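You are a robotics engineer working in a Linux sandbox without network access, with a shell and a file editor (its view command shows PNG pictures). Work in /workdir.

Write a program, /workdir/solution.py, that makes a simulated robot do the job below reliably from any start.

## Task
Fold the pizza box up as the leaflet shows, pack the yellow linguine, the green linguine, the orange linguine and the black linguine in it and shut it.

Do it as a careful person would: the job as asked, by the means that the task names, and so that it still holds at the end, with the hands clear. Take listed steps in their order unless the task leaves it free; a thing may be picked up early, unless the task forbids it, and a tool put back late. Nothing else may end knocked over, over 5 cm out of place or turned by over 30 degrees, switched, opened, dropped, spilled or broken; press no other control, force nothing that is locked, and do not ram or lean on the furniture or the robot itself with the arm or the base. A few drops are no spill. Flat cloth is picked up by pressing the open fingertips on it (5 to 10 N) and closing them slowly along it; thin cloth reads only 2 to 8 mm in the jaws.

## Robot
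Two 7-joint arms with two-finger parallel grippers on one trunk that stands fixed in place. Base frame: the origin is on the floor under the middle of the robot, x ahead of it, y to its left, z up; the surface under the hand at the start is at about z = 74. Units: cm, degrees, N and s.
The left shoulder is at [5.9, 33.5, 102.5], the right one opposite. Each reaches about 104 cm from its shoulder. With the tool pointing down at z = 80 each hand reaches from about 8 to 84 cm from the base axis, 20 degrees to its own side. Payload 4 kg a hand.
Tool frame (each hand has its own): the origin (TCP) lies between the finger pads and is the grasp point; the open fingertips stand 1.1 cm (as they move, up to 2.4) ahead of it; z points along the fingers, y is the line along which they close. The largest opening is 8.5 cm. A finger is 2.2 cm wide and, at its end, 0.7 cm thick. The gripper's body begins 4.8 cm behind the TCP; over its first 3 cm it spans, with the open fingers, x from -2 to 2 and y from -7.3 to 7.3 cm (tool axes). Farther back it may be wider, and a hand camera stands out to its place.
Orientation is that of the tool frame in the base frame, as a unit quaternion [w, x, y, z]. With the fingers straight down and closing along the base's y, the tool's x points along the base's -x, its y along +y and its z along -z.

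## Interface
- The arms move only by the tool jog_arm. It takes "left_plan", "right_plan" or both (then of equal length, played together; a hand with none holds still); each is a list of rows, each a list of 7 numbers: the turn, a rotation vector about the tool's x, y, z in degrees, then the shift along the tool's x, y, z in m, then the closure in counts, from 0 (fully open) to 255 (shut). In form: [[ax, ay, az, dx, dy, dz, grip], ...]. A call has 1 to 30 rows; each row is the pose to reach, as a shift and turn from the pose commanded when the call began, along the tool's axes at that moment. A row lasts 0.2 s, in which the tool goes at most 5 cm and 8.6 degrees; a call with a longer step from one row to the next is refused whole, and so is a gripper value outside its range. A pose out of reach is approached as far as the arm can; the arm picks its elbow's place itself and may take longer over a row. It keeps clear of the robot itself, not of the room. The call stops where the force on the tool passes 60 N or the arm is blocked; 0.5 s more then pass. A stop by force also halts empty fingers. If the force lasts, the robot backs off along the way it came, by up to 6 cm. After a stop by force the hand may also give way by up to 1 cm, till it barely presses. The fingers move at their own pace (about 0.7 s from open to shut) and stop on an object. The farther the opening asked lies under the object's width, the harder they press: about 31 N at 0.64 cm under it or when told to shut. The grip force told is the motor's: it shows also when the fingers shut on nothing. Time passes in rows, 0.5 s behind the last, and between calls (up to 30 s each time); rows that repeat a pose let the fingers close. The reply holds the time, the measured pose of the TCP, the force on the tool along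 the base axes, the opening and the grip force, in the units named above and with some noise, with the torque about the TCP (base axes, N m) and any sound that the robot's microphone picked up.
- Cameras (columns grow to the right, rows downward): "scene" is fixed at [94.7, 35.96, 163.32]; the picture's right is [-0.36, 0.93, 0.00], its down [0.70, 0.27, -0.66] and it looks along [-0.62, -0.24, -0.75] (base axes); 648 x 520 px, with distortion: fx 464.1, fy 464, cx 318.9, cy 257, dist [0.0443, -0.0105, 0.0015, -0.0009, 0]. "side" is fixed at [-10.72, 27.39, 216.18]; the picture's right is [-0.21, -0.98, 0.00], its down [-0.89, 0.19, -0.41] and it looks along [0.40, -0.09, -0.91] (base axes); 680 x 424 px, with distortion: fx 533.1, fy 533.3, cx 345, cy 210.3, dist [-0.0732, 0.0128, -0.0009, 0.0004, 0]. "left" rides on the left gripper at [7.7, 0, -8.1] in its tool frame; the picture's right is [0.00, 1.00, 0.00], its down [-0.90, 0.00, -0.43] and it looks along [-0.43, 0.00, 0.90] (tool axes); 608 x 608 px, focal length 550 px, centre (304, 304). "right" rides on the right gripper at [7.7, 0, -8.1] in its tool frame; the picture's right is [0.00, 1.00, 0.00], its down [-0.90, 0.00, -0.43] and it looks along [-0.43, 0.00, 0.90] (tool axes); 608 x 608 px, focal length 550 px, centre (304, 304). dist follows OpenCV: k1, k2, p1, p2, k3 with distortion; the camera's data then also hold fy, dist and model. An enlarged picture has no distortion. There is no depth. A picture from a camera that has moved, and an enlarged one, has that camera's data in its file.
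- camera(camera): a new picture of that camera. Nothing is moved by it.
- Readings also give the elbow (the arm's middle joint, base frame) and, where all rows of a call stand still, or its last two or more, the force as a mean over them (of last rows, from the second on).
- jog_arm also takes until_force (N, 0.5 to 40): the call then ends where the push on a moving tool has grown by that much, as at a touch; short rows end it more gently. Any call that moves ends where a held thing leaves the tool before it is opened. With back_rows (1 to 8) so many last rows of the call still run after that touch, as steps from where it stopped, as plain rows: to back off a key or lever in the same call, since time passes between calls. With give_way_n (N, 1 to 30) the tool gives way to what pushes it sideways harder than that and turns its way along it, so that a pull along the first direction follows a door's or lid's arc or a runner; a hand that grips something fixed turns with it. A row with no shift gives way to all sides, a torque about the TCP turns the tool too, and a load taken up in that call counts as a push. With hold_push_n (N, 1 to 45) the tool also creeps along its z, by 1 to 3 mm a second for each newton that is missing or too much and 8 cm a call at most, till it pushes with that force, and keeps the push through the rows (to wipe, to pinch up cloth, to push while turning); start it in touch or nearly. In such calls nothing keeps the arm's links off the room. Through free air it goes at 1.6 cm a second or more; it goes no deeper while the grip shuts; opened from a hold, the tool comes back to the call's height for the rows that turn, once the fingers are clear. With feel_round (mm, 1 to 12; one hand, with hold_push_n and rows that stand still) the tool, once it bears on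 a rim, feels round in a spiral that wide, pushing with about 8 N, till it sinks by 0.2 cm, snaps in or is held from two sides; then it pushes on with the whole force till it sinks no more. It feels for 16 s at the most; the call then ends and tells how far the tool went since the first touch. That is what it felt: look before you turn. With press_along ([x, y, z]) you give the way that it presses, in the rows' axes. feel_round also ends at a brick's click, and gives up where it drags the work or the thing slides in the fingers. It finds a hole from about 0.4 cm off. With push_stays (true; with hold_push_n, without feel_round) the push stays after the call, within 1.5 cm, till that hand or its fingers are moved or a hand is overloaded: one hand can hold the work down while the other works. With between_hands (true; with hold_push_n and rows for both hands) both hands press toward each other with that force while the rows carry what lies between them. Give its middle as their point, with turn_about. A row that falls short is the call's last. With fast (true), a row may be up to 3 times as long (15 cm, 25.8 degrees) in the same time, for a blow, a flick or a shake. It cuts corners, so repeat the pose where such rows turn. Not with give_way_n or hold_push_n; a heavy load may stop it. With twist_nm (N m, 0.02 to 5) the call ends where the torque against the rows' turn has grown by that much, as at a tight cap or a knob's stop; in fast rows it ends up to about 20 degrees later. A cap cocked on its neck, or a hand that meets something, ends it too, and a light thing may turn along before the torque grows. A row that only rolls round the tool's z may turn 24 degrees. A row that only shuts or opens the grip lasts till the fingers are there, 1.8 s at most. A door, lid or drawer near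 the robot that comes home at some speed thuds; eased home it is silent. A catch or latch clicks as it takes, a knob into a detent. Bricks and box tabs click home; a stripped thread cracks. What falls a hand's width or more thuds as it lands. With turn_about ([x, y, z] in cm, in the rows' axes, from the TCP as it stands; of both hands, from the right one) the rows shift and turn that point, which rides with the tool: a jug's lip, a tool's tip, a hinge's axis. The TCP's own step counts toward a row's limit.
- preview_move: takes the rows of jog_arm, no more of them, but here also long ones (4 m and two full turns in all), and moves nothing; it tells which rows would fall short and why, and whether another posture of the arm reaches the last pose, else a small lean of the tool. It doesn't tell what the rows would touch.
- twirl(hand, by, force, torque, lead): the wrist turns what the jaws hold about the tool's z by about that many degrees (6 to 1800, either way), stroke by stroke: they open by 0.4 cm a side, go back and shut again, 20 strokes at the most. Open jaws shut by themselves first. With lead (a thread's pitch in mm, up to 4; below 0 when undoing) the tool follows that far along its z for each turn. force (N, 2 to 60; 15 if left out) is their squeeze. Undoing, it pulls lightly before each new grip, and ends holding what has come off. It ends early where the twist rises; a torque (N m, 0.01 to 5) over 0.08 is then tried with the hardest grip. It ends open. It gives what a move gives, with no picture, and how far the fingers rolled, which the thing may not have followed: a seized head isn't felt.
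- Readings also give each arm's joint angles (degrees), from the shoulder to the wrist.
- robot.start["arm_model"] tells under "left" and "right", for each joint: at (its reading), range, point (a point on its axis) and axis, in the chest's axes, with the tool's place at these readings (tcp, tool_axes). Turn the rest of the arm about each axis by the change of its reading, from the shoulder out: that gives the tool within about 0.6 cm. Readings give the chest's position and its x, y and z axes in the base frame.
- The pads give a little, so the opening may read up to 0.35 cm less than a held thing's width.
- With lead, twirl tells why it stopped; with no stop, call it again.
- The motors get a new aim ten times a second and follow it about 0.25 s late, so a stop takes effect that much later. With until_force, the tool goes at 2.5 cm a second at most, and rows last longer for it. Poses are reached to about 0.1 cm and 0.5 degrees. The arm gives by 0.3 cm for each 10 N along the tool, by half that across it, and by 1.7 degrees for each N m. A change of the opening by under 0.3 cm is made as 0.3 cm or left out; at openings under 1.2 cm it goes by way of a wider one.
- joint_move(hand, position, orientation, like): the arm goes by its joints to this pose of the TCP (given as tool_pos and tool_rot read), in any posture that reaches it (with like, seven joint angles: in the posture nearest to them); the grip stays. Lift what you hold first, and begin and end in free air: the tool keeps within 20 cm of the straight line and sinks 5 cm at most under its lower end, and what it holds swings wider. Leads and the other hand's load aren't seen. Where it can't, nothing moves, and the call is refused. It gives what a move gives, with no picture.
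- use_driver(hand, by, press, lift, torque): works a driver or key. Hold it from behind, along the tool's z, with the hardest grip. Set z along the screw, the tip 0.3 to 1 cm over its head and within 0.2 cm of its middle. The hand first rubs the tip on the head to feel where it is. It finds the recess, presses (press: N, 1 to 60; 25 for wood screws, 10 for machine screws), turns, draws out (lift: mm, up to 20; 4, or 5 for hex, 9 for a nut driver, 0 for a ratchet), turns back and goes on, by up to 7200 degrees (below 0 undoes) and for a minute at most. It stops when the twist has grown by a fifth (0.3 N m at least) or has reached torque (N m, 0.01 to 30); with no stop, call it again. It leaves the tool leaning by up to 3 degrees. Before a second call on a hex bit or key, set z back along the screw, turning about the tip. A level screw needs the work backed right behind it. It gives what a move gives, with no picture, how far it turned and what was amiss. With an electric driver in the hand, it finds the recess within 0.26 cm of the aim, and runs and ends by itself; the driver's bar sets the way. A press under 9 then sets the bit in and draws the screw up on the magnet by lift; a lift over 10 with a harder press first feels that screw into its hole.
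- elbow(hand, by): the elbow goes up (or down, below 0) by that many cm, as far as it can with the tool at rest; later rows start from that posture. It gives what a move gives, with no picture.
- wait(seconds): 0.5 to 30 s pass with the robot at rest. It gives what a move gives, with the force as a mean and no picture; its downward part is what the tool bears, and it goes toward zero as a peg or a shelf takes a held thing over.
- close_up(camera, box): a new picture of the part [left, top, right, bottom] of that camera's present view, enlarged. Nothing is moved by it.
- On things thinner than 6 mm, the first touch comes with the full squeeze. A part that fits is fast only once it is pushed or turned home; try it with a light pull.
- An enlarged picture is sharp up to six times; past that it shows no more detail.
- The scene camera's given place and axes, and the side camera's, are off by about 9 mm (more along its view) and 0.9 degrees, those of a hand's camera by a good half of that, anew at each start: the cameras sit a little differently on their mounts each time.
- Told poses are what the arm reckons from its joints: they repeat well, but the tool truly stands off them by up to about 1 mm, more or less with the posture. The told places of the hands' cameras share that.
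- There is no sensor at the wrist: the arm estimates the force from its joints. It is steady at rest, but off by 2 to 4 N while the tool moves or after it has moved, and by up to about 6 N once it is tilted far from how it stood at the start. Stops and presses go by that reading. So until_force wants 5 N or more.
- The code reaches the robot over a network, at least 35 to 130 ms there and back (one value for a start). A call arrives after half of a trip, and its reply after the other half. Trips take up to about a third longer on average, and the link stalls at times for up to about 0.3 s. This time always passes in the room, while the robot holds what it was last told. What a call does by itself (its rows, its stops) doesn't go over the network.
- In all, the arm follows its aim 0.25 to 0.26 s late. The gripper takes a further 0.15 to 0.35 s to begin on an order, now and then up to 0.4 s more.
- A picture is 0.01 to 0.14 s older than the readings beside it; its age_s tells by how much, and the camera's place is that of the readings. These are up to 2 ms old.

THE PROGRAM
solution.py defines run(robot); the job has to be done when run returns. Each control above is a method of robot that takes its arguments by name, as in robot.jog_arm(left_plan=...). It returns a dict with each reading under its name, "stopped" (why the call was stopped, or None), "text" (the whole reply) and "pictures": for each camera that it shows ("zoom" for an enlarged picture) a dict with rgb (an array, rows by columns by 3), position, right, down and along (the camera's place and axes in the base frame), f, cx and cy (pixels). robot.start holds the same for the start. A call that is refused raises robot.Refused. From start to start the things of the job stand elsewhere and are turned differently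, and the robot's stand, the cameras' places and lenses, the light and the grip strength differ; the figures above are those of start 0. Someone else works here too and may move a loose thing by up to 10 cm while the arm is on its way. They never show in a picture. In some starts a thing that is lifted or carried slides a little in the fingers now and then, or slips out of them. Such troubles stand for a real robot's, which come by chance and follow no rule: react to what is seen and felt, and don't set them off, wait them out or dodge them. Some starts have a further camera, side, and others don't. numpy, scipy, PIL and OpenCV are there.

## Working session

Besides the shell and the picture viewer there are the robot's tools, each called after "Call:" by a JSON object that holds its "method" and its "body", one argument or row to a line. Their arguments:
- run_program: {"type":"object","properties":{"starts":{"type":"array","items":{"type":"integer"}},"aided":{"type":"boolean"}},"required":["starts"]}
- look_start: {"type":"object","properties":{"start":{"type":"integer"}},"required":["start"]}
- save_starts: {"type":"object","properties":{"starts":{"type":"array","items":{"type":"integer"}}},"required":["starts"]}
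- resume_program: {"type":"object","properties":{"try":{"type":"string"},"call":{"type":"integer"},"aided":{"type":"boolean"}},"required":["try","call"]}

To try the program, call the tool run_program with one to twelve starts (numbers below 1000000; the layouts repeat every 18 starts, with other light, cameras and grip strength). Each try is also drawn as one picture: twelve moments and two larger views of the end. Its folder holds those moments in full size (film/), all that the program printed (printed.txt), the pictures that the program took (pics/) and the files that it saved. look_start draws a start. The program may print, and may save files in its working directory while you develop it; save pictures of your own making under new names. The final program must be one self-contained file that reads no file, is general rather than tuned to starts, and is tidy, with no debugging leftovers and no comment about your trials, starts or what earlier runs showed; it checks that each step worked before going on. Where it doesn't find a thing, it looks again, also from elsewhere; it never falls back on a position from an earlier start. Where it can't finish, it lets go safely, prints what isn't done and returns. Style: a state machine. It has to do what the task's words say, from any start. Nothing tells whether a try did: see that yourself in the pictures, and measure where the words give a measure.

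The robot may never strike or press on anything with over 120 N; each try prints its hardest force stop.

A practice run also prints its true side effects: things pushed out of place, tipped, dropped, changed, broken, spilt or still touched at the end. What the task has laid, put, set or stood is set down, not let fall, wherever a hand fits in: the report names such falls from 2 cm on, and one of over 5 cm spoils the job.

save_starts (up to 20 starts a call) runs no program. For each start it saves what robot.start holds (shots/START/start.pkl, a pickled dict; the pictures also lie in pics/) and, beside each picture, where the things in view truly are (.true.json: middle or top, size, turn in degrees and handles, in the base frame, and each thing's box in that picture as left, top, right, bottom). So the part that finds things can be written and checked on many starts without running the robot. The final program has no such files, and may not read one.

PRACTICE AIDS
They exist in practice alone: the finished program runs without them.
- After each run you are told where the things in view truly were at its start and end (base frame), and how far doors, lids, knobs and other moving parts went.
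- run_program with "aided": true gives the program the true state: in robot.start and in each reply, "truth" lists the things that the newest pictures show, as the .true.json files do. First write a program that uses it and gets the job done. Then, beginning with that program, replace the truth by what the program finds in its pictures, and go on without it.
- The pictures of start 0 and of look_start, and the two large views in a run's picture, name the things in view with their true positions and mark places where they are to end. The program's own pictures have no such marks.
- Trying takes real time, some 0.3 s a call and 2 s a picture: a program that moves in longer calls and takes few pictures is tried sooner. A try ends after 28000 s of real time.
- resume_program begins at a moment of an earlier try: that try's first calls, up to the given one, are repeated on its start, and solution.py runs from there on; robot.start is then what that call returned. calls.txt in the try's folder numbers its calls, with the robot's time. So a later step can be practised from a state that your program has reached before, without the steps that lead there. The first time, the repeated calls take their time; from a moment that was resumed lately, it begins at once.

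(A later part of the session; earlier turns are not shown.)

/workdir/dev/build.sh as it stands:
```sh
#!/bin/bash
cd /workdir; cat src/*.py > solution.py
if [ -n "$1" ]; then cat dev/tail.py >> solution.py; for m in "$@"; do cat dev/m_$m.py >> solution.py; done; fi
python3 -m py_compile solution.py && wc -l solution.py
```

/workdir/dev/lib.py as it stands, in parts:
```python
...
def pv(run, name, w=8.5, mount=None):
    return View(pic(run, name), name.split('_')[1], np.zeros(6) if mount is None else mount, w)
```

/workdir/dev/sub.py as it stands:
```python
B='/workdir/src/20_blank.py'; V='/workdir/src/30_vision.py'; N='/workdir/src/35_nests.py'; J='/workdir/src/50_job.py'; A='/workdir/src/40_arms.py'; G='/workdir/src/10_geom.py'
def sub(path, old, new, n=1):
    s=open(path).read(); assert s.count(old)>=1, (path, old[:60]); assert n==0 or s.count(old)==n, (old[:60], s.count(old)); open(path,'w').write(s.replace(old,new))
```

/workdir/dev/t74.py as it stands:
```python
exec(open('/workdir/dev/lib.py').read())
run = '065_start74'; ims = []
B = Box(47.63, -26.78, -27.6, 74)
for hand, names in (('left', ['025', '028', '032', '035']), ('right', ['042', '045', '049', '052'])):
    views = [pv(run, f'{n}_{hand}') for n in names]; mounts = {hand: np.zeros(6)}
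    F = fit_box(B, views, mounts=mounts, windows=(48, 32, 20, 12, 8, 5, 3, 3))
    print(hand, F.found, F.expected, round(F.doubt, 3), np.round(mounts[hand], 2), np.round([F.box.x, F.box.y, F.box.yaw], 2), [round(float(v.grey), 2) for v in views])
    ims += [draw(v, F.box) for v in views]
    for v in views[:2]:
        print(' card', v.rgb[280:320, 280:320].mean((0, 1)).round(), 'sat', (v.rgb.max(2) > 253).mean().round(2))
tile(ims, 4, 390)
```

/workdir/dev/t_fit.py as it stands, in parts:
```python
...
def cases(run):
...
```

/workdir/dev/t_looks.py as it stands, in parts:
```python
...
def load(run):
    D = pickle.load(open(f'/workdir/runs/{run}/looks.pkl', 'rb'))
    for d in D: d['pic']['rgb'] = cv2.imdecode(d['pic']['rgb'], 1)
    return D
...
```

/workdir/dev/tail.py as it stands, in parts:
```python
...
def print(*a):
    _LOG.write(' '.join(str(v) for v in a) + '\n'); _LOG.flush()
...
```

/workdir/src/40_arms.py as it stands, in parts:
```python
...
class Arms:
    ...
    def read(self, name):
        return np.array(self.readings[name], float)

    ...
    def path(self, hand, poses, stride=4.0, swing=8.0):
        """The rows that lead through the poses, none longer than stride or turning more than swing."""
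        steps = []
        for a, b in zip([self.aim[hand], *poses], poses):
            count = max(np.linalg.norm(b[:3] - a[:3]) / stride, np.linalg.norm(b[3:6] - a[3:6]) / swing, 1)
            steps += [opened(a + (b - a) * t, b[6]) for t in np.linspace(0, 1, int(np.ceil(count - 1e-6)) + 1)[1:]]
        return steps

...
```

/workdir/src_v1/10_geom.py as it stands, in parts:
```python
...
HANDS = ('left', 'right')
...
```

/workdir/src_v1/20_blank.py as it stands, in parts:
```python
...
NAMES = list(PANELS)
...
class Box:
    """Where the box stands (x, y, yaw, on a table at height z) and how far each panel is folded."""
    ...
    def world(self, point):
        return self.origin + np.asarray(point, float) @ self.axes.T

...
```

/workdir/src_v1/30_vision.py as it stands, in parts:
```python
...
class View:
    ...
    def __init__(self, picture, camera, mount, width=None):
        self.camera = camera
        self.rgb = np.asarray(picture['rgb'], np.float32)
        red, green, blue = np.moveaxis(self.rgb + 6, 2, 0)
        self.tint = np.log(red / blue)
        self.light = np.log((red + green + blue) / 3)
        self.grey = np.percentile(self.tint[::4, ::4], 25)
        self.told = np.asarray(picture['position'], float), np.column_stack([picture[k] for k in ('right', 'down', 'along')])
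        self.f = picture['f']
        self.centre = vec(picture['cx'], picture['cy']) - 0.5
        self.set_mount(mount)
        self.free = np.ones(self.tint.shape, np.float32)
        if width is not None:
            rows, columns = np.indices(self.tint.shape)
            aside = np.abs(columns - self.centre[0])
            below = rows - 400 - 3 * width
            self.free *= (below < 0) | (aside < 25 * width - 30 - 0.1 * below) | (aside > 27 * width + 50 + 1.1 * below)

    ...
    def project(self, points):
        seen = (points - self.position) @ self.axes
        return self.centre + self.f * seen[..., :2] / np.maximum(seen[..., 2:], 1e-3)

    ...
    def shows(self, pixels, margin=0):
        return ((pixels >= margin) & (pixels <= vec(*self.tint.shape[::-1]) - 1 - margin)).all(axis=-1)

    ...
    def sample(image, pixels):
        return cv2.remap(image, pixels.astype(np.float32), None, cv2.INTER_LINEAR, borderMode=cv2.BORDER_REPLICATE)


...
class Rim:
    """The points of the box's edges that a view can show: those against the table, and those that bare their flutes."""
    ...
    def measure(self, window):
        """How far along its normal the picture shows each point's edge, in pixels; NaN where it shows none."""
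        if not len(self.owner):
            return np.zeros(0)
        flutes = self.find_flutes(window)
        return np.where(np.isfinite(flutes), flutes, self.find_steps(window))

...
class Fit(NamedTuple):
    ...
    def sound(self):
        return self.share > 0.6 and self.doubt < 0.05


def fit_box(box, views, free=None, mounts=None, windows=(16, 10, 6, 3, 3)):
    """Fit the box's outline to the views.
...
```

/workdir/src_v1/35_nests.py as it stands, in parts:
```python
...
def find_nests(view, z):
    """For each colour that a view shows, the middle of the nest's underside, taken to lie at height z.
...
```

View /workdir/m.jpg

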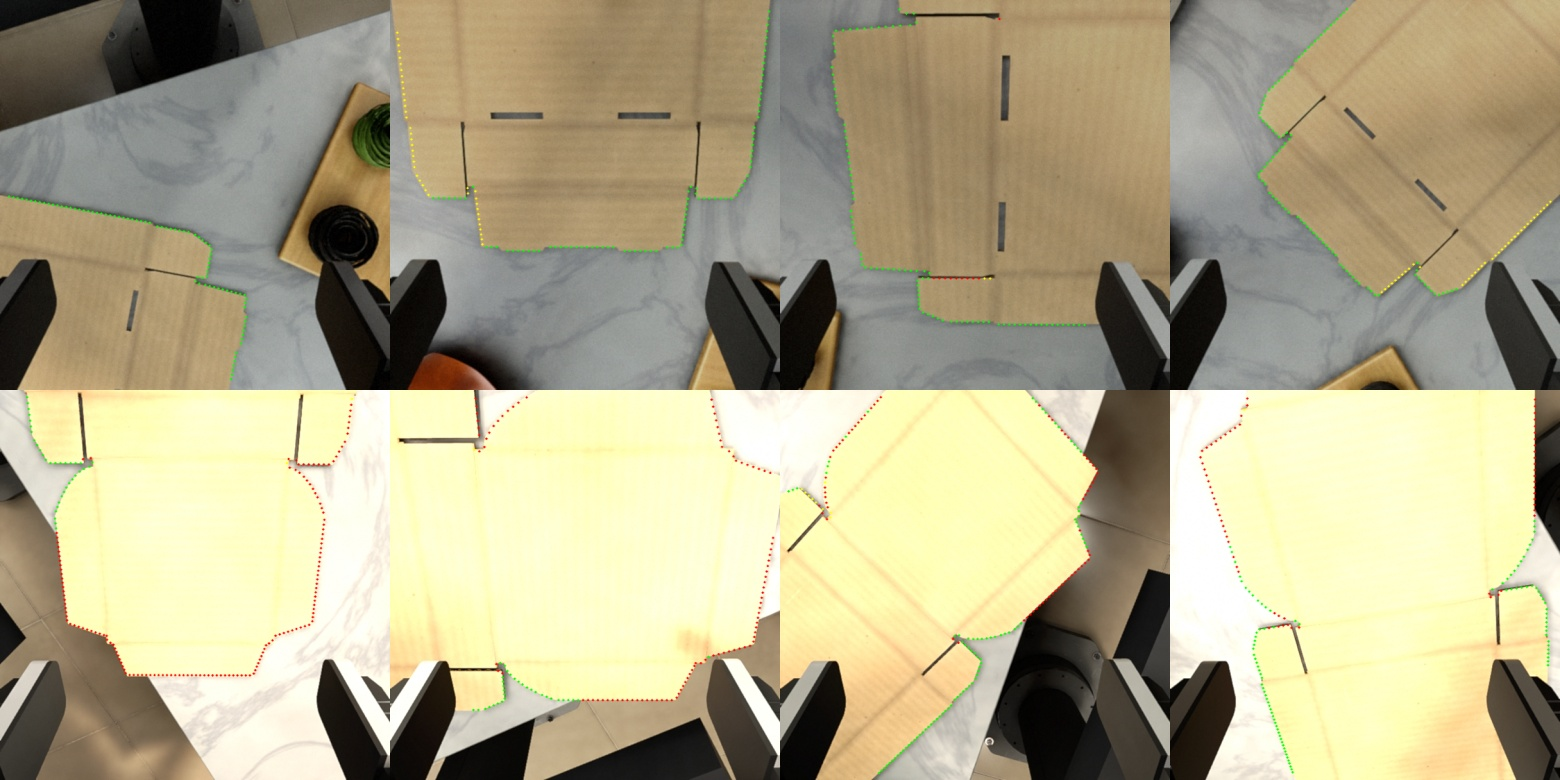

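```bash
cd /workdir; nproc; cat > dev/t_gain.py <<'E'
import sys; sys.path.insert(0, '/workdir/dev'); import t_fit; from t_fit import *
from multiprocessing import Pool
def gained(a):
    c, card_blue = a
    ds = [dict(d, pic=dict(d['pic'], rgb=np.clip(d['pic']['rgb'] * card_blue[d['hand']], 0, 255).astype(np.uint8))) for d in c[5]]
    return one((*c[:5], ds))
def blue_of(D, hand):
    vals = []
    for d in D:
        if d['hand'] == hand and d['tag'] == 'calibrate':
            v = mk(d); px = v.project(Box(*d['true']).world([(x, y, 0.3) for x in (-5, 0, 5) for y in range(-26, 16, 3)]))
            px = px[v.shows(px, 5)]; px = px[px[:, 1] < 400]; vals += list(v.sample(v.rgb, px[:, None])[:, 0, 2])
    return np.median(vals)
if __name__ == '__main__':
    target = float(sys.argv[1])
    for run in sys.argv[2:]:
        D = load(run); b = {h: blue_of(D, h) for h in HANDS}; g = {h: target / b[h] if target else 1 for h in HANDS}
        with Pool(4) as p: R = p.map(gained, [(c, g) for c in cases(run)])
        bad = [r for r in R if r[2] < 0.6 or r[3] > 0.05]
        print('##', run, {h: round(v) for h, v in b.items()}, len(R), 'frac 0/10/50', np.round(np.percentile([r[2] for r in R], (0, 10, 50)), 2), 'doubt', np.round(np.percentile([r[3] for r in R], (50, 100)), 3), 'unsound', len(bad), 'flag', sum(bool(r[0]) for r in R))
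        if '-' in sys.argv[1] or len(sys.argv) == 3:
            for r in R:
                if r[0]: print('  ', r[1])
E
time python3 dev/t_gain.py 0 064_start54 064_start57 064_start63;  python3 dev/t_gain.py 205 064_start54 064_start57 064_start63
```

```text
2
## 064_start54 {'left': 149, 'right': 110} 38 frac 0/10/50 [0.73 0.82 0.95] doubt [0.019 0.04 ] unsound 0 flag 21
## 064_start57 {'left': 152, 'right': 152} 35 frac 0/10/50 [0.83 0.84 0.88] doubt [0.019 0.032] unsound 0 flag 14
## 064_start63 {'left': 141, 'right': 134} 36 frac 0/10/50 [0.79 0.81 0.92] doubt [0.02  0.041] unsound 0 flag 20
## 064_start54 {'left': 149, 'right': 110} 38 frac 0/10/50 [0.31 0.43 0.83] doubt [0.023 0.064] unsound 10 flag 25
## 064_start57 {'left': 152, 'right': 152} 35 frac 0/10/50 [0.64 0.68 0.75] doubt [0.023 0.058] unsound 1 flag 19
## 064_start63 {'left': 141, 'right': 134} 36 frac 0/10/50 [0.26 0.61 0.82] doubt [0.024 0.048] unsound 4 flag 25
real	0m41.071s
user	1m10.632s
sys	0m1.774s
```

```bash
cd /workdir; PYTHONPATH=dev python3 - <<'E'
from sub import *
sub(V, '''        self.tint = np.log(red / blue)
''', '''        # Where red is burnt out, what is left of the card's tint shows as green over blue.
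        burnt = np.minimum(np.log(green / blue) * np.interp(blue, (170, 240), (1.5, 5)), 0.5)
        self.tint = np.maximum(np.log(red / blue), np.where(red > 255, burnt, -np.inf))
''')
E
python3 dev/t74.py | grep -v card; for t in 0 180 205 225; do python3 dev/t_gain.py $t 064_start54 064_start57 064_start63; done
```

```text
left 375 466 0.017 [ 0.39  0.09  0.3  -0.37 -0.54 -0.83] [ 47.85 -26.55 -27.28] [-0.01, 0.01, 0.01, 0.0]
right 399 640 0.017 [ 0.03 -0.15  0.15 -0.02  0.23 -0.2 ] [ 47.41 -26.56 -27.16] [0.32, 0.37, 0.24, 0.38]
## 064_start54 {'left': 149, 'right': 110} 38 frac 0/10/50 [0.73 0.82 0.95] doubt [0.019 0.04 ] unsound 0 flag 21
## 064_start57 {'left': 152, 'right': 152} 35 frac 0/10/50 [0.83 0.84 0.88] doubt [0.019 0.032] unsound 0 flag 14
## 064_start63 {'left': 141, 'right': 134} 36 frac 0/10/50 [0.79 0.81 0.92] doubt [0.02  0.041] unsound 0 flag 20
## 064_start54 {'left': 149, 'right': 110} 38 frac 0/10/50 [0.76 0.82 0.93] doubt [0.019 0.038] unsound 0 flag 20
## 064_start57 {'left': 152, 'right': 152} 35 frac 0/10/50 [0.83 0.85 0.88] doubt [0.019 0.032] unsound 0 flag 14
## 064_start63 {'left': 141, 'right': 134} 36 frac 0/10/50 [0.77 0.8  0.93] doubt [0.02  0.042] unsound 0 flag 20
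## 064_start54 {'left': 149, 'right': 110} 38 frac 0/10/50 [0.59 0.7  0.9 ] doubt [0.021 0.038] unsound 1 flag 24
## 064_start57 {'left': 152, 'right': 152} 35 frac 0/10/50 [0.76 0.82 0.87] doubt [0.02  0.032] unsound 0 flag 14
## 064_start63 {'left': 141, 'right': 134} 36 frac 0/10/50 [0.69 0.8  0.9 ] doubt [0.02  0.039] unsound 0 flag 21
## 064_start54 {'left': 149, 'right': 110} 38 frac 0/10/50 [0.41 0.54 0.84] doubt [0.023 0.045] unsound 8 flag 24
## 064_start57 {'left': 152, 'right': 152} 35 frac 0/10/50 [0.62 0.72 0.8 ] doubt [0.022 0.04 ] unsound 0 flag 17
## 064_start63 {'left': 141, 'right': 134} 36 frac 0/10/50 [0.39 0.59 0.81] doubt [0.024 0.045] unsound 4 flag 25
```

View /workdir/m.jpg

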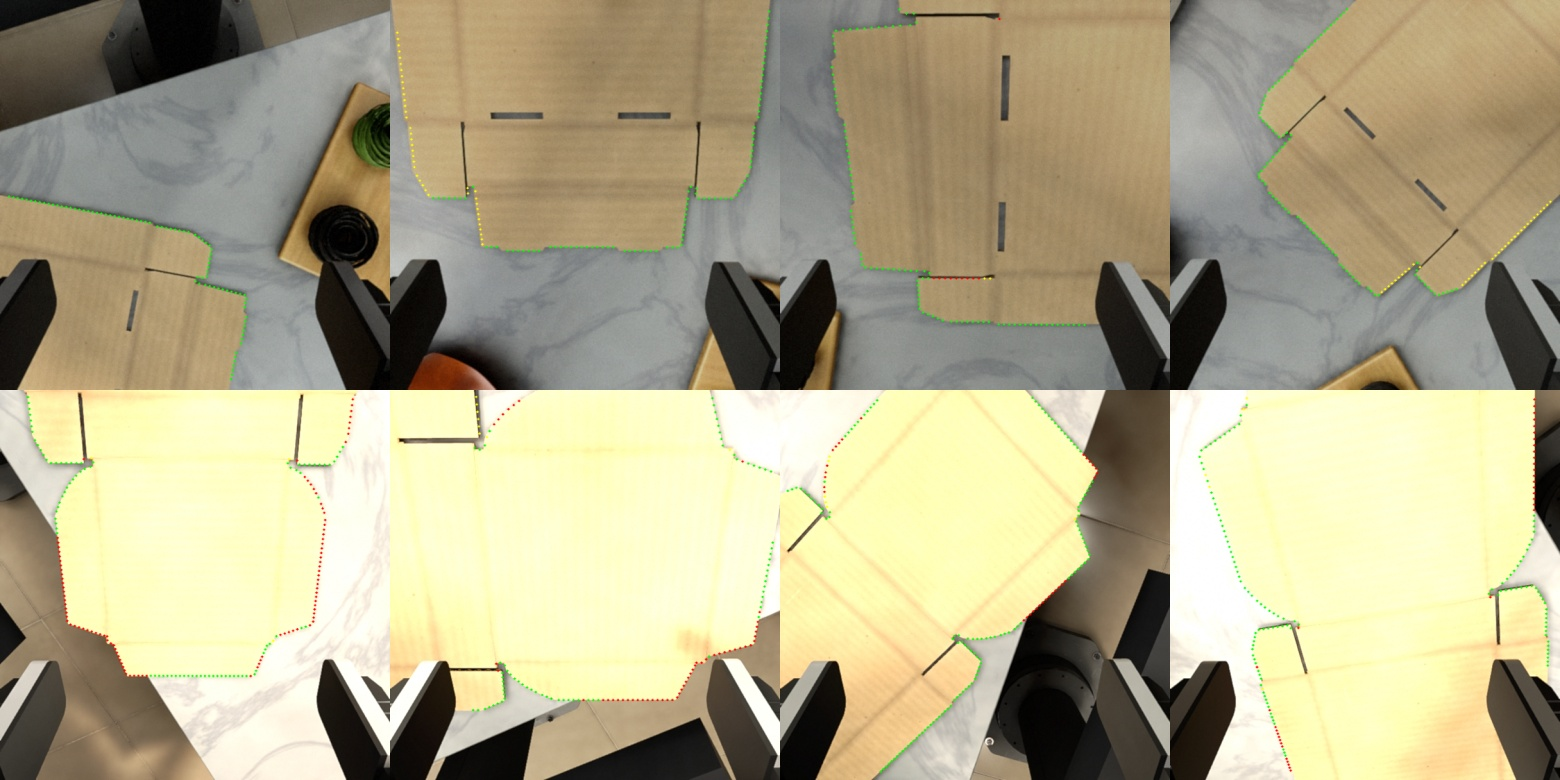

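Call:
{"method": "save_starts", "body": {
  "starts": [74]
}}

```text
shots/74: start.pkl, pics/000_scene.true.json, pics/000_right.true.json, pics/000_left.true.json, pics/000_side.true.json
```

```bash
cd /workdir; python3 - <<'E'
import json
for t in json.load(open('shots/74/pics/000_scene.true.json')):
    if 'pizza box' in t['name'] and ('pivot' in t or t['name']=='pizza box'): print(t['name'], t['centre'], t.get('pivot'), t.get('yaw'))
E
cat > dev/t74b.py <<'E'
exec(open('/workdir/dev/lib.py').read())
run = '065_start74'
views = [pv(run, f'{n}_left') for n in ['025', '028', '032', '035']]
for B in (Box(47.63, -26.78, -27.6, 74), Box(47.4, -26.56, -27.2, 74), Box(47.2, -26.3, -27.2, 74)):
  for W in ((48, 32, 20, 12, 8, 5, 3, 3), (48, 32, 20, 12, 12, 8, 8, 5, 5, 3, 3)):
    mounts = {'left': np.zeros(6)}
    F = fit_box(B, views, mounts=mounts, windows=W)
    print(F.found, F.expected, round(F.doubt, 3), np.round(mounts['left'], 2), np.round([F.box.x, F.box.y, F.box.yaw], 2))
for v in views:
    r = Rim(F.box, v); o = r.measure(8)
    print({NAMES[k][:12]: round(float(np.nanmedian(o[r.owner == k])), 1) for k in np.unique(r.owner)})
v = pv(run, '042_right'); 
for y in (200, 260, 320):
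    xs = np.arange(484, 520, 3); print([tuple(int(c) for c in v.rgb[y, x]) for x in xs])
E
python3 dev/t74b.py 2>&1 | cut -c1-260
```

```text
/workdir/dev/t74b.py:11: RuntimeWarning: All-NaN slice encountered
  print({NAMES[k][:12]: round(float(np.nanmedian(o[r.owner == k])), 1) for k in np.unique(r.owner)})
375 466 0.017 [ 0.39  0.09  0.3  -0.37 -0.54 -0.83] [ 47.85 -26.55 -27.28]
375 466 0.017 [ 0.39  0.09  0.3  -0.37 -0.54 -0.83] [ 47.85 -26.55 -27.28]
375 466 0.017 [ 0.39  0.09  0.3  -0.37 -0.54 -0.83] [ 47.85 -26.55 -27.28]
375 466 0.017 [ 0.39  0.09  0.3  -0.37 -0.54 -0.83] [ 47.85 -26.55 -27.28]
375 466 0.017 [ 0.39  0.09  0.3  -0.37 -0.54 -0.83] [ 47.85 -26.55 -27.28]
375 466 0.017 [ 0.39  0.09  0.3  -0.37 -0.54 -0.83] [ 47.85 -26.55 -27.28]
{'near side': -0.0, 'near front e': 0.1, 'front wall': 0.5, 'wall top': -0.6, 'inner wall': -0.1}
{'far side': 4.0, 'near side': 0.2, 'far front ea': 2.4, 'near front e': -0.1, 'front wall': -0.1, 'wall top': 1.4, 'inner wall': 0.1}
{'floor': nan, 'near side': -0.8, 'far front ea': 0.2, 'near front e': 0.0, 'front wall': 1.1, 'wall top': -0.2, 'inner wall': -0.1}
{'far side': 0.0, 'near side': 2.4, 'far front ea': 0.0, 'near front e': 1.7, 'front wall': 0.5, 'wall top': 0.9, 'inner wall': 0.1}
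[(254, 254, 200), (255, 254, 201), (255, 255, 202), (255, 255, 201), (255, 255, 203), (255, 255, 202), (255, 255, 205), (255, 255, 210), (252, 249, 225), (255, 251, 232), (255, 255, 236), (252, 253, 236)]
[(255, 255, 203), (255, 255, 204), (255, 254, 206), (255, 255, 207), (255, 254, 211), (255, 253, 218), (255, 249, 230), (254, 253, 235), (255, 254, 241), (255, 255, 247), (255, 254, 246), (253, 253, 245)]
[(254, 254, 206), (255, 255, 208), (254, 254, 207), (250, 243, 213), (254, 245, 227), (254, 253, 236), (254, 254, 244), (254, 254, 246), (255, 255, 248), (254, 254, 247), (253, 254, 248), (255, 255, 249)]Traceback (most recent call last):
  File "<stdin>", line 3, in <module>
TypeError: string indices must be integers, not 'str'
```

```bash
cd /workdir; python3 - <<'E'
import json
d=json.load(open('shots/74/pics/000_scene.true.json'))
L=[v for v in d.values() if isinstance(v,list)][0]
for t in L:
    if 'pizza box' in t['name'] and (t['name'] in ('pizza box','pizza box front wall','pizza box lid flap','pizza box back wall')): print({k:v for k,v in t.items() if k in('name','centre','pivot','yaw','turn')})
E
grep -h -E '^cal|^look (front|tray)' runs/064_start5[4-7]/log.txt | cut -c1-120 | awk '/^cal/{print; next} {for(i=1;i<=NF;i++) if($i=="e"||$i=="ERR"){printf "%s,%s ", $(i+1), $(i+2)}}'
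```

```text
{'name': 'pizza box', 'centre': [47.7, -26.6, 74.1], 'yaw': 152.0}
{'name': 'pizza box front wall', 'centre': [52.7, -17.0, 74.1], 'pivot': [51.7, -18.9, 74.1]}
{'name': 'pizza box back wall', 'centre': [42.6, -36.2, 74.1], 'pivot': [43.6, -34.3, 74.1]}
cal [-0.13 -0.24  0.3  -0.3   0.55 -0.23] 539/545 0.014 #33 t=46 
cal [-0.29 -0.77  0.62  0.03 -0.31 -0.28] 593/606 0.015 #50 t=65 
-0.03,0.14 -0.00,0.12 -0.03,0.15 -0.04,0.04 0.03,0.04 0.01,0.03 -0.06,-0.04 -0.05,-0.02 -0.01,-0.07 -0.06,-0.06 -0.03,-0.06 -0.05,-0.06 cal [ 0.07 -0.2   0.07 -0.42 -0.14  0.1 ] 524/539 0.015 #30 t=38 
cal [ 0.22  0.11 -0.4   0.36 -0.54  0.05] 630/651 0.014 #46 t=58 
-0.07,0.01 -0.10,0.03 -0.07,0.02 -0.05,0.02 -0.13,-0.03 -0.06,-0.01 -0.08,-0.19 -0.10,-0.17 -0.09,-0.13 -0.11,-0.17 -0.09,-0.15 -0.12,-0.18 cal [-0.32 -0.26 -1.03 -0.07  0.3   0.17] 530/537 0.015 #49 t=62 
cal [ 0.39  0.26 -0.63  0.08 -0.01 -0.26] 598/650 0.014 #64 t=80 
-0.17,-0.02 -0.12,-0.01 -0.17,-0.02 -0.17,-0.06 -0.17,-0.07 -0.11,-0.08 -0.18,-0.16 -0.20,-0.20 -0.16,-0.16 -0.18,-0.19 -0.16,-0.21 -0.17,-0.25 cal [ 0.46 -0.03 -0.42  0.01  0.03 -0.27] 515/527 0.014 #29 t=41 
cal [ 0.17  0.06 -0.94 -0.53 -0.    0.18] 548/658 0.015 #45 t=61 
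0.06,0.14 0.06,0.12 0.02,0.13 0.04,0.11 0.02,0.05 0.02,0.05 0.02,-0.03 0.03,-0.03 0.07,-0.03 0.01,-0.02 0.03,-0.05 0.05,-0.03 
```

```bash
cd /workdir; PYTHONPATH=dev python3 - <<'E'
from sub import *
sub(V, "        return self.share > 0.6 and self.doubt < 0.05\n", "        return self.share > (0.45 if self.found > 220 else 0.6) and self.doubt < 0.05\n")
E
cat > dev/t_gain2.py <<'E'
import sys; sys.path.insert(0, '/workdir/dev'); from t_gain import *
def count(a):
    d, g = a
    v = mk(dict(d, pic=dict(d['pic'], rgb=np.clip(d['pic']['rgb'] * g, 0, 255).astype(np.uint8))))
    return find_nests(v, 75)
if __name__ == '__main__':
  for run in sys.argv[1:]:
    D = load(run); b = blue_of(D, 'left'); ds = [d for d in D if d['tag'] == 'pack']
    with Pool(2) as p:
        base = p.map(count, [(d, 1) for d in ds]); o = f'{run} b{b:.0f} n{sum(map(len, base))}'
        for t in (60, 185, 205, 225):
            R = p.map(count, [(d, t / b) for d in ds])
            miss = Counter(c[0] for x, y in zip(base, R) for c in x if c not in y)
            wrong = Counter(c[0] for x, y in zip(base, R) for c in y if c in x and np.linalg.norm(x[c] - y[c]) > 0.6)
            o += f' | {t}: miss {dict(miss)} wrong {dict(wrong)} new {sum(c not in x for x, y in zip(base, R) for c in y)}'
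    print(o)
E
time python3 dev/t_gain2.py 064_start54 064_start57 064_start63 064_start60
```

```text
064_start54 b149 n48 | 60: miss {} wrong {} new 0 | 185: miss {} wrong {} new 0 | 205: miss {} wrong {} new 0 | 225: miss {} wrong {} new 0
064_start57 b152 n46 | 60: miss {} wrong {} new 0 | 185: miss {} wrong {} new 0 | 205: miss {} wrong {} new 0 | 225: miss {} wrong {} new 0
064_start63 b141 n47 | 60: miss {} wrong {} new 0 | 185: miss {} wrong {} new 0 | 205: miss {} wrong {} new 0 | 225: miss {} wrong {} new 0
064_start60 b135 n45 | 60: miss {} wrong {} new 0 | 185: miss {} wrong {} new 0 | 205: miss {} wrong {} new 0 | 225: miss {} wrong {} new 0
real	0m21.493s
user	0m35.836s
sys	0m1.753s
```

```bash
cd /workdir; dev/build.sh real
```

```text
1815 solution.py
```

Call:
{"method": "run_program", "body": {
  "starts": [69,74,71,165,123,72],
  "aided": true
}}

```text
start 69: the program ran to its end; ended at 1033 s after 690 calls; force stops 0; side effects: none; picture: runs/076_start69/film.png
truly, at the start (base frame, cm): pizza box middle [44.6, -15.7, 74.1], turned -179.0 degrees; linguine middle [49.5, 26.0, 76.5], turned -114.0 degrees; pizza box inside top [44.6, -15.9, 74.3], turned -179.0 degrees; linguine middle [46.0, 18.2, 76.5], turned -44.0 degrees; linguine middle [57.9, 22.2, 76.5], turned 26.0 degrees; linguine middle [54.3, 14.4, 76.5], turned 96.0 degrees; pizza box front wall middle [44.3, -4.9, 74.1], turned to -0.0 degrees (shut 90.0, open 0.0); thumb nut middle [68.5, 35.0, 77.3], turned 90.0 degrees; press piston middle [60.5, 42.5, 75.4], turned 90.0 degrees; pizza box wall top middle [44.2, -2.4, 74.1], turned to -0.0 degrees (shut 90.0, open 0.0); thumb nut middle [68.5, 41.0, 77.3], turned 90.0 degrees; pizza box inner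 wall middle [44.2, 0.0, 74.1], turned to 0.0 degrees (shut 90.0, open 0.0); pizza box left front ear middle [54.6, -4.5, 74.1], turned to -0.0 degrees (shut 90.0, open 0.0); pizza box left side middle [54.9, -15.5, 74.1], turned to 0.0 degrees (shut 90.0, open 0.0); pizza box right front ear middle [34.0, -5.0, 74.1], turned to -0.0 degrees (shut 90.0, open 0.0); pizza box right side middle [34.2, -16.0, 74.1], turned to 0.0 degrees (shut 90.0, open 0.0)
truly, at the end (base frame, cm): pizza box middle [46.1, -25.2, 74.1], turned -175.0 degrees; linguine middle [49.5, -28.4, 75.8], turned -84.0 degrees; pizza box inside top [46.2, -25.3, 74.3], turned -175.0 degrees; linguine middle [43.1, -28.9, 75.8], turned 15.0 degrees; linguine middle [49.0, -21.7, 75.8], turned 56.0 degrees; linguine middle [42.6, -22.4, 75.8], turned 101.0 degrees; pizza box wall top middle [45.4, -16.9, 78.5], turned to 89.3 degrees (shut 90.0, open 0.0); pizza box lid middle [46.2, -25.7, 78.2], turned to 92.2 degrees (shut 90.0, open 0.0); pizza box right lid wing middle [38.4, -26.2, 76.5], turned to 87.5 degrees (shut 90.0, open 0.0); pizza box right front ear middle [39.9, -17.4, 76.3], turned to 89.5 degrees (shut 90.0, open 0.0); pizza box right side middle [38.0, -25.9, 76.3], turned to 89.3 degrees (shut 90.0, open 0.0); pizza box inner wall middle [45.4, -17.2, 76.3], turned to 89.7 degrees (shut 90.0, open 0.0); pizza box lid flap middle [45.5, -17.6, 76.1], turned to 88.0 degrees (shut 90.0, open 0.0); pizza box front wall middle [45.4, -16.5, 76.3], turned to 89.3 degrees (shut 90.0, open 0.0); pizza box left front ear middle [50.8, -16.4, 76.3], turned to 89.5 degrees (shut 90.0, open 0.0); pizza box right back ear middle [41.2, -34.0, 76.3], turned to 89.5 degrees (shut 90.0,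 open 0.0)
truly, parts that move: pizza box front wall turns from 90 (shut) to 0 (open) degrees: -0 at the start, -0.2 to 91.6 on the way, 89.3 at the end; pizza box wall top turns from 90 (shut) to 0 (open) degrees: -0 at the start, -1 to 93.9 on the way, 89.3 at the end; pizza box inner wall turns from 90 (shut) to 0 (open) degrees: 0 at the start, 0 to 154.8 on the way, 89.7 at the end; pizza box left front ear turns from 90 (shut) to 0 (open) degrees: -0 at the start, -1.2 to 140.1 on the way, 89.5 at the end; pizza box left side turns from 90 (shut) to 0 (open) degrees: 0 at the start, 0 to 134.8 on the way, 89.3 at the end; pizza box right front ear turns from 90 (shut) to 0 (open) degrees: -0 at the start, -4.3 to 139.5 on the way, 89.5 at the end; pizza box right side turns from 90 (shut) to 0 (open) degrees: 0 at the start, 0 to 136.5 on the way, 89.3 at the end; pizza box back wall turns from 90 (shut) to 0 (open) degrees: -0 at the start, -1.1 to 90.6 on the way, 89.8 at the end

start 74: the program ran to its end; ended at 533 s after 352 calls; force stops 0; side effects: none; picture: runs/076_start74/film.png
truly, at the start (base frame, cm): pizza box middle [47.7, -26.6, 74.1], turned 152.0 degrees; linguine middle [45.0, 14.1, 76.5], turned -132.0 degrees; pizza box inside top [47.6, -26.8, 74.3], turned 152.0 degrees; linguine middle [39.3, 7.7, 76.5], turned -62.0 degrees; linguine middle [51.9, 8.0, 76.5], turned 8.0 degrees; linguine middle [46.2, 1.6, 76.5], turned 78.0 degrees; pizza box left side middle [56.8, -31.4, 74.1], turned to 0.0 degrees (shut 90.0, open 0.0); pizza box left front ear middle [61.9, -21.6, 74.1], turned to -0.0 degrees (shut 90.0, open 0.0); pizza box left back ear middle [51.8, -40.9, 74.1], turned to 0.0 degrees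 (shut 90.0, open 0.0); pizza box front wall middle [52.7, -17.0, 74.1], turned to -0.0 degrees (shut 90.0, open 0.0); pizza box back wall middle [42.6, -36.2, 74.1], turned to -0.0 degrees (shut 90.0, open 0.0); pizza box wall top middle [53.9, -14.8, 74.1], turned to -0.0 degrees (shut 90.0, open 0.0); pasta nest board middle [45.6, 7.8, 74.5], turned 48.0 degrees; pizza box inner wall middle [55.0, -12.6, 74.1], turned to 0.0 degrees (shut 90.0, open 0.0); pizza box right side middle [38.5, -21.8, 74.1], turned to 0.0 degrees (shut 90.0, open 0.0); thumb nut middle [68.5, 20.0, 77.3], turned 90.0 degrees
truly, at the end (base frame, cm): pizza box middle [43.5, -23.2, 74.1], turned 172.0 degrees; linguine middle [45.0, 12.5, 76.5], turned -131.0 degrees; pizza box inside top [43.5, -23.4, 74.3], turned 172.0 degrees; linguine middle [39.3, 6.1, 76.5], turned -61.0 degrees; linguine middle [51.9, 6.4, 76.5], turned 8.0 degrees; linguine middle [46.2, 0.0, 76.5], turned 79.0 degrees; pizza box right back ear middle [35.9, -31.0, 76.8], turned to 77.2 degrees (shut 90.0, open 0.0); pizza box left back ear middle [48.6, -32.7, 76.9], turned to 82.1 degrees (shut 90.0, open 0.0); pizza box left front ear middle [50.9, -15.5, 77.0], turned to 82.4 degrees (shut 90.0, open 0.0); pizza box right side middle [34.9, -21.9, 76.2], turned to 75.2 degrees (shut 90.0, open 0.0); pizza box back wall middle [41.9, -33.9, 74.2], turned to 0.3 degrees (shut 90.0, open 0.0); pizza box left side middle [52.1, -24.5, 76.2], turned to 74.2 degrees (shut 90.0, open 0.0); pizza box right front ear middle [38.7, -13.7, 76.9], turned to 82.1 degrees (shut 90.0, open 0.0); pizza box wall top middle [45.5, -10.0, 74.2], turned to -0.1 degrees (shut 90.0, open 0.0); pizza box inner wall middle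 [45.8, -7.6, 74.2], turned to 0.1 degrees (shut 90.0, open 0.0); pizza box front wall middle [45.1, -12.5, 74.2], turned to 0.0 degrees (shut 90.0, open 0.0)
truly, parts that move: pizza box left side turns from 90 (shut) to 0 (open) degrees: 0 at the start, 0 to 135.5 on the way, 74.2 at the end; pizza box left front ear turns from 90 (shut) to 0 (open) degrees: -0 at the start, -2.3 to 142 on the way, 82.4 at the end; pizza box left back ear turns from 90 (shut) to 0 (open) degrees: 0 at the start, -2.3 to 141.9 on the way, 82.1 at the end; pizza box front wall turns from 90 (shut) to 0 (open) degrees: -0 at the start, -0 to 0.1 on the way, 0 at the end; pizza box back wall turns from 90 (shut) to 0 (open) degrees: -0 at the start, -0 to 0.5 on the way, 0.3 at the end; pizza box wall top turns from 90 (shut) to 0 (open) degrees: -0 at the start, -0.1 to -0 on the way, -0.1 at the end; pizza box inner wall turns from 90 (shut) to 0 (open) degrees: 0 at the start, 0 to 0.1 on the way, 0.1 at the end; pizza box right side turns from 90 (shut) to 0 (open) degrees: 0 at the start, 0 to 134.7 on the way, 75.2 at the end

start 71: the program ran to its end; ended at 1034 s after 672 calls; force stops 0; side effects: none; picture: runs/076_start71/film.png
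truly, at the start (base frame, cm): pizza box middle [39.8, -17.9, 74.1], turned 170.0 degrees; linguine middle [28.1, 17.8, 76.5], turned -114.0 degrees; pizza box inside top [39.8, -18.1, 74.3], turned 170.0 degrees; linguine middle [24.6, 9.9, 76.5], turned -44.0 degrees; linguine middle [36.5, 14.0, 76.5], turned 26.0 degrees; linguine middle [33.0, 6.2, 76.5], turned 96.0 degrees; pizza box leaflet middle [65.7, -29.6, 87.3], turned -98.0 degrees; pizza box left side middle [50.0, -19.7, 74.1], turned to 0.0 degrees (shut 90.0, open 0.0); pizza box left back ear middle [48.1, -30.3, 74.1], turned to 0.0 degrees (shut 90.0, open 0.0); thumb nut middle [58.5, 25.0, 77.3], turned 90.0 degrees; thumb nut middle [58.5, 31.0, 77.3], turned 90.0 degrees; pizza box back wall middle [37.9, -28.6, 74.1], turned to -0.0 degrees (shut 90.0, open 0.0); press spindle middle [65.5, 28.0, 78.2], turned 90.0 degrees; press piston middle [50.5, 32.5, 75.4], turned 90.0 degrees; pizza box left front ear middle [51.8, -8.8, 74.1], turned to -0.0 degrees (shut 90.0, open 0.0); pizza box left lid wing middle [45.3, -40.6, 74.1], turned to 0.0 degrees (shut 90.0, open 0.0)
truly, at the end (base frame, cm): pizza box middle [38.6, -22.8, 74.1], turned 177.0 degrees; linguine middle [42.0, -26.4, 75.8], turned 168.0 degrees; pizza box inside top [38.6, -23.0, 74.3], turned 177.0 degrees; linguine middle [34.9, -26.1, 75.8], turned -47.0 degrees; linguine middle [42.0, -19.7, 75.8], turned 49.0 degrees; linguine middle [35.4, -19.4, 75.8], turned 94.0 degrees; pizza box lid middle [38.6, -23.3, 78.1], turned to 92.2 degrees (shut 90.0, open 0.0); pizza box wall top middle [39.1, -14.5, 78.5], turned to 85.8 degrees (shut 90.0, open 0.0); pizza box right lid wing middle [30.8, -22.7, 76.5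], turned to 87.5 degrees (shut 90.0, open 0.0); pizza box right side middle [30.5, -22.4, 76.3], turned to 89.3 degrees (shut 90.0, open 0.0); pizza box right front ear middle [33.6, -14.2, 76.3], turned to 89.5 degrees (shut 90.0, open 0.0); pizza box inner wall middle [39.0, -14.8, 76.4], turned to 94.6 degrees (shut 90.0, open 0.0); pizza box lid flap middle [39.0, -15.1, 76.1], turned to 86.4 degrees (shut 90.0, open 0.0); pizza box front wall middle [39.1, -14.1, 76.3], turned to 89.4 degrees (shut 90.0, open 0.0); pizza box left front ear middle [44.5, -14.8, 76.3], turned to 89.5 degrees (shut 90.0, open 0.0); pizza box right back ear middle [32.4, -30.8, 76.3], turned to 89.5 degrees (shut 90.0, open 0.0)
truly, parts that move: pizza box left side turns from 90 (shut) to 0 (open) degrees: 0 at the start, 0 to 135.5 on the way, 89.3 at the end; pizza box left back ear turns from 90 (shut) to 0 (open) degrees: 0 at the start, -2.3 to 139.2 on the way, 89.5 at the end; pizza box back wall turns from 90 (shut) to 0 (open) degrees: -0 at the start, -1.2 to 38.9 on the way, 38.1 at the end; pizza box left front ear turns from 90 (shut) to 0 (open) degrees: -0 at the start, -2.3 to 138.6 on the way, 89.5 at the end; pizza box left lid wing turns from 90 (shut) to 0 (open) degrees: 0 at the start, 0 to 147.1 on the way, 87.5 at the end; pizza box lid turns from 90 (shut) to 0 (open) degrees: 0 at the start, -0.9 to 92.2 on the way, 92.2 at the end; pizza box lid flap turns from 90 (shut) to 0 (open) degrees: 0 at the start, 0 to 138.5 on the way, 86.4 at the end; pizza box inner wall turns from 90 (shut) to 0 (open) degrees: 0 at the start, 0 to 154.9 on the way, 94.6 at the end

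start 165: the program ran to its end; ended at 1082 s after 682 calls; force stops 0; side effects: none; picture: runs/076_start165/film.png
truly, at the start (base frame, cm): pizza box middle [51.9, -17.5, 74.1], turned 156.0 degrees; linguine middle [61.7, 11.6, 76.5], turned 80.0 degrees; pizza box inside top [51.8, -17.6, 74.3], turned 156.0 degrees; linguine middle [63.3, 20.1, 76.5], turned 150.0 degrees; linguine middle [52.7, 13.3, 76.5], turned -140.0 degrees; linguine middle [54.2, 21.7, 76.5], turned -70.0 degrees; pizza box back wall middle [47.5, -27.4, 74.1], turned to -0.0 degrees (shut 90.0, open 0.0); pizza box right side middle [42.4, -13.3, 74.1], turned to 0.0 degrees (shut 90.0, open 0.0); pizza box left side middle [61.3, -21.7, 74.1], turned to 0.0 degrees (shut 90.0, open 0.0); pizza box front wall middle [56.3, -7.6, 74.1], turned to -0.0 degrees (shut 90.0, open 0.0); pizza box right back ear middle [38.1, -23.1, 74.1], turned to 0.0 degrees (shut 90.0, open 0.0); pizza box left back ear middle [56.9, -31.5, 74.1], turned to 0.0 degrees (shut 90.0, open 0.0); pizza box wall top middle [57.3, -5.3, 74.1], turned to -0.0 degrees (shut 90.0, open 0.0); pizza box right front ear middle [46.9, -3.2, 74.1], turned to -0.0 degrees (shut 90.0, open 0.0); pizza box left front ear middle [65.8, -11.6, 74.1], turned to -0.0 degrees (shut 90.0, open 0.0); pizza box inner wall middle [58.3, -3.1, 74.1], turned to 0.0 degrees (shut 90.0, open 0.0)
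truly, at the end (base frame, cm): pizza box middle [50.2, -18.9, 74.1], turned -179.0 degrees; linguine middle [53.3, -22.3, 75.8], turned 91.0 degrees; pizza box inside top [50.2, -19.1, 74.3], turned -179.0 degrees; linguine middle [46.8, -22.4, 75.8], turned 172.0 degrees; linguine middle [53.4, -15.8, 75.8], turned -129.0 degrees; linguine middle [46.7, -15.8, 75.8], turned -70.0 degrees; pizza box lid middle [50.2, -19.4, 78.1], turned to 92.2 degrees (shut 90.0, open 0.0); pizza box wall top middle [50.1, -10.6, 78.5], turned to 86.7 degrees (shut 90.0, open 0.0); pizza box right lid wing middle [42.5, -19.4, 76.5], turned to 87.5 degrees (shut 90.0, open 0.0); pizza box right side middle [42.0, -19.1, 76.3], turned to 89.3 degrees (shut 90.0, open 0.0); pizza box right front ear middle [44.6, -10.7, 76.3], turned to 89.5 degrees (shut 90.0, open 0.0); pizza box inner wall middle [50.1, -10.9, 76.4], turned to 93.8 degrees (shut 90.0, open 0.0); pizza box lid flap middle [50.1, -11.3, 76.1], turned to 86.3 degrees (shut 90.0, open 0.0); pizza box front wall middle [50.1, -10.3, 76.3], turned to 89.4 degrees (shut 90.0, open 0.0); pizza box left front ear middle [55.5, -10.5, 76.3], turned to 89.5 degrees (shut 90.0, open 0.0); pizza box right back ear middle [44.6, -27.4, 76.3], turned to 89.5 degrees (shut 90.0, open 0.0)
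truly, parts that move: pizza box back wall turns from 90 (shut) to 0 (open) degrees: -0 at the start, -1.5 to 40.5 on the way, 39.7 at the end; pizza box right side turns from 90 (shut) to 0 (open) degrees: 0 at the start, 0 to 134.2 on the way, 89.3 at the end; pizza box left side turns from 90 (shut) to 0 (open) degrees: 0 at the start, 0 to 135.3 on the way, 89.3 at the end; pizza box front wall turns from 90 (shut) to 0 (open) degrees: -0 at the start, -0.3 to 92.1 on the way, 89.4 at the end; pizza box right back ear turns from 90 (shut) to 0 (open) degrees: 0 at the start, -0.2 to 140.1 on the way, 89.5 at the end; pizza box left back ear turns from 90 (shut) to 0 (open) degrees: 0 at the start, -2 to 137.5 on the way, 89.5 at the end; pizza box wall top turns from 90 (shut) to 0 (open) degrees: -0 at the start, -0 to 94.3 on the way, 86.7 at the end; pizza box right front ear turns from 90 (shut) to 0 (open) degrees: -0 at the start, -0.2 to 141.6 on the way, 89.5 at the end

start 123: the program ran to its end; ended at 1013 s after 668 calls; force stops 0; side effects: none; picture: runs/076_start123/film.png
truly, at the start (base frame, cm): pizza box middle [44.5, -15.8, 74.1], turned -179.0 degrees; linguine middle [49.5, 26.0, 76.5], turned -114.0 degrees; pizza box inside top [44.6, -15.9, 74.3], turned -179.0 degrees; linguine middle [46.0, 18.2, 76.5], turned -44.0 degrees; linguine middle [57.9, 22.2, 76.5], turned 26.0 degrees; linguine middle [54.3, 14.4, 76.5], turned 96.0 degrees; press piston middle [60.5, 42.5, 75.4], turned 90.0 degrees; thumb nut middle [68.5, 35.0, 77.3], turned 90.0 degrees; thumb nut middle [68.5, 41.0, 77.3], turned 90.0 degrees; pasta nest board middle [51.9, 20.2, 74.5], turned 66.0 degrees; pizza box front wall middle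 [44.3, -4.9, 74.1], turned to -0.0 degrees (shut 90.0, open 0.0); pizza box wall top middle [44.2, -2.5, 74.1], turned to -0.0 degrees (shut 90.0, open 0.0); pizza box inner wall middle [44.2, 0.0, 74.1], turned to 0.0 degrees (shut 90.0, open 0.0); press spindle middle [75.5, 38.0, 78.2], turned 90.0 degrees; pizza box left front ear middle [54.6, -4.5, 74.1], turned to -0.0 degrees (shut 90.0, open 0.0); pizza box left side middle [54.9, -15.5, 74.1], turned to 0.0 degrees (shut 90.0, open 0.0)
truly, at the end (base frame, cm): pizza box middle [45.4, -23.4, 74.1], turned -172.0 degrees; linguine middle [48.5, -26.0, 75.8], turned -81.0 degrees; pizza box inside top [45.4, -23.5, 74.3], turned -172.0 degrees; linguine middle [42.4, -27.3, 75.8], turned -37.0 degrees; linguine middle [48.0, -19.7, 75.8], turned 58.0 degrees; linguine middle [41.6, -20.7, 75.8], turned 104.0 degrees; pizza box lid middle [45.5, -23.9, 78.2], turned to 92.2 degrees (shut 90.0, open 0.0); pizza box wall top middle [44.3, -15.1, 78.5], turned to 89.1 degrees (shut 90.0, open 0.0); pizza box right lid wing middle [37.7, -24.7, 76.5], turned to 87.5 degrees (shut 90.0, open 0.0); pizza box right side middle [37.3, -24.5, 76.3], turned to 89.3 degrees (shut 90.0, open 0.0); pizza box right front ear middle [38.8, -15.8, 76.3], turned to 89.5 degrees (shut 90.0, open 0.0); pizza box inner wall middle [44.3, -15.5, 76.3], turned to 89.9 degrees (shut 90.0, open 0.0); pizza box lid flap middle [44.4, -15.8, 76.1], turned to 88.0 degrees (shut 90.0, open 0.0); pizza box front wall middle [44.2, -14.8, 76.3], turned to 89.3 degrees (shut 90.0, open 0.0); pizza box left front ear middle [49.7, -14.3, 76.3], turned to 89.5 degrees (shut 90.0, open 0.0); pizza box right back ear middle [40.9, -32.4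, 76.3], turned to 89.5 degrees (shut 90.0, open 0.0)
truly, parts that move: pizza box front wall turns from 90 (shut) to 0 (open) degrees: -0 at the start, -0.2 to 92.2 on the way, 89.3 at the end; pizza box wall top turns from 90 (shut) to 0 (open) degrees: -0 at the start, -2.2 to 93.7 on the way, 89.1 at the end; pizza box inner wall turns from 90 (shut) to 0 (open) degrees: 0 at the start, 0 to 154.8 on the way, 89.9 at the end; pizza box left front ear turns from 90 (shut) to 0 (open) degrees: -0 at the start, -0.9 to 144.7 on the way, 89.5 at the end; pizza box left side turns from 90 (shut) to 0 (open) degrees: 0 at the start, 0 to 134.6 on the way, 89.3 at the end; pizza box back wall turns from 90 (shut) to 0 (open) degrees: -0 at the start, -1.1 to 40.6 on the way, 39.9 at the end; pizza box right side turns from 90 (shut) to 0 (open) degrees: 0 at the start, 0 to 136.3 on the way, 89.3 at the end; pizza box left back ear turns from 90 (shut) to 0 (open) degrees: 0 at the start, -0.9 to 142.3 on the way, 89.5 at the end

start 72: the program ran to its end; ended at 1036 s after 668 calls; force stops 0; side effects: none; picture: runs/076_start72/film.png
truly, at the start (base frame, cm): pizza box middle [38.1, -6.5, 74.1], turned -167.0 degrees; linguine middle [44.1, 33.6, 76.5], turned 148.0 degrees; pizza box inside top [38.1, -6.7, 74.3], turned -167.0 degrees; linguine middle [36.8, 38.1, 76.5], turned -142.0 degrees; linguine middle [39.2, 25.7, 76.5], turned -72.0 degrees; linguine middle [31.9, 30.3, 76.5], turned -2.0 degrees; pizza box front wall middle [35.6, 4.0, 74.1], turned to -0.0 degrees (shut 90.0, open 0.0); pizza box wall top middle [35.0, 6.4, 74.1], turned to -0.0 degrees (shut 90.0, open 0.0); pizza box inner wall middle [34.5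, 8.8, 74.1], turned to 0.0 degrees (shut 90.0, open 0.0); pizza box left front ear middle [45.6, 6.5, 74.1], turned to -0.0 degrees (shut 90.0, open 0.0); pizza box left side middle [48.1, -4.2, 74.1], turned to 0.0 degrees (shut 90.0, open 0.0); pizza box right front ear middle [25.5, 1.9, 74.1], turned to -0.0 degrees (shut 90.0, open 0.0); pizza box right side middle [28.0, -8.9, 74.1], turned to 0.0 degrees (shut 90.0, open 0.0); pizza box back wall middle [40.5, -17.1, 74.1], turned to -0.0 degrees (shut 90.0, open 0.0); press piston middle [50.5, 47.5, 75.4], turned 90.0 degrees; thumb nut middle [58.5, 46.0, 77.3], turned 90.0 degrees
truly, at the end (base frame, cm): pizza box middle [40.0, -14.3, 74.1], turned -179.0 degrees; linguine middle [43.2, -17.7, 75.8], turned 169.0 degrees; pizza box inside top [40.1, -14.5, 74.3], turned -179.0 degrees; linguine middle [36.5, -17.8, 75.8], turned -121.0 degrees; linguine middle [43.1, -11.1, 75.8], turned -70.0 degrees; linguine middle [36.4, -11.1, 75.8], turned 2.0 degrees; pizza box lid middle [40.1, -14.8, 78.1], turned to 92.8 degrees (shut 90.0, open 0.0); pizza box wall top middle [39.9, -5.9, 78.5], turned to 89.7 degrees (shut 90.0, open 0.0); pizza box right lid wing middle [32.3, -14.8, 76.5], turned to 87.5 degrees (shut 90.0, open 0.0); pizza box right side middle [31.9, -14.5, 76.3], turned to 89.4 degrees (shut 90.0, open 0.0); pizza box right front ear middle [34.4, -6.1, 76.3], turned to 89.5 degrees (shut 90.0, open 0.0); pizza box inner wall middle [39.9, -6.3, 76.3], turned to 89.3 degrees (shut 90.0, open 0.0); pizza box lid flap middle [39.9, -6.7, 76.1], turned to 87.3 degrees (shut 90.0, open 0.0); pizza box front wall middle [39.9, -5.6, 76.3], turned to 89.3 degrees (shut 90.0, open 0.0);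 pizza box right back ear middle [34.5, -22.8, 76.3], turned to 89.5 degrees (shut 90.0, open 0.0); pizza box left lid wing middle [47.8, -14.5, 76.5], turned to 87.5 degrees (shut 90.0, open 0.0)
truly, parts that move: pizza box front wall turns from 90 (shut) to 0 (open) degrees: -0 at the start, -0.3 to 91.6 on the way, 89.3 at the end; pizza box wall top turns from 90 (shut) to 0 (open) degrees: -0 at the start, -0 to 93.1 on the way, 89.7 at the end; pizza box inner wall turns from 90 (shut) to 0 (open) degrees: 0 at the start, 0 to 154.8 on the way, 89.3 at the end; pizza box left front ear turns from 90 (shut) to 0 (open) degrees: -0 at the start, -1.6 to 139.7 on the way, 89.5 at the end; pizza box left side turns from 90 (shut) to 0 (open) degrees: 0 at the start, 0 to 135.1 on the way, 89.4 at the end; pizza box right front ear turns from 90 (shut) to 0 (open) degrees: -0 at the start, -3.4 to 144.5 on the way, 89.5 at the end; pizza box right side turns from 90 (shut) to 0 (open) degrees: 0 at the start, 0 to 136 on the way, 89.4 at the end; pizza box back wall turns from 90 (shut) to 0 (open) degrees: -0 at the start, -1.5 to 40 on the way, 39.4 at the end
```

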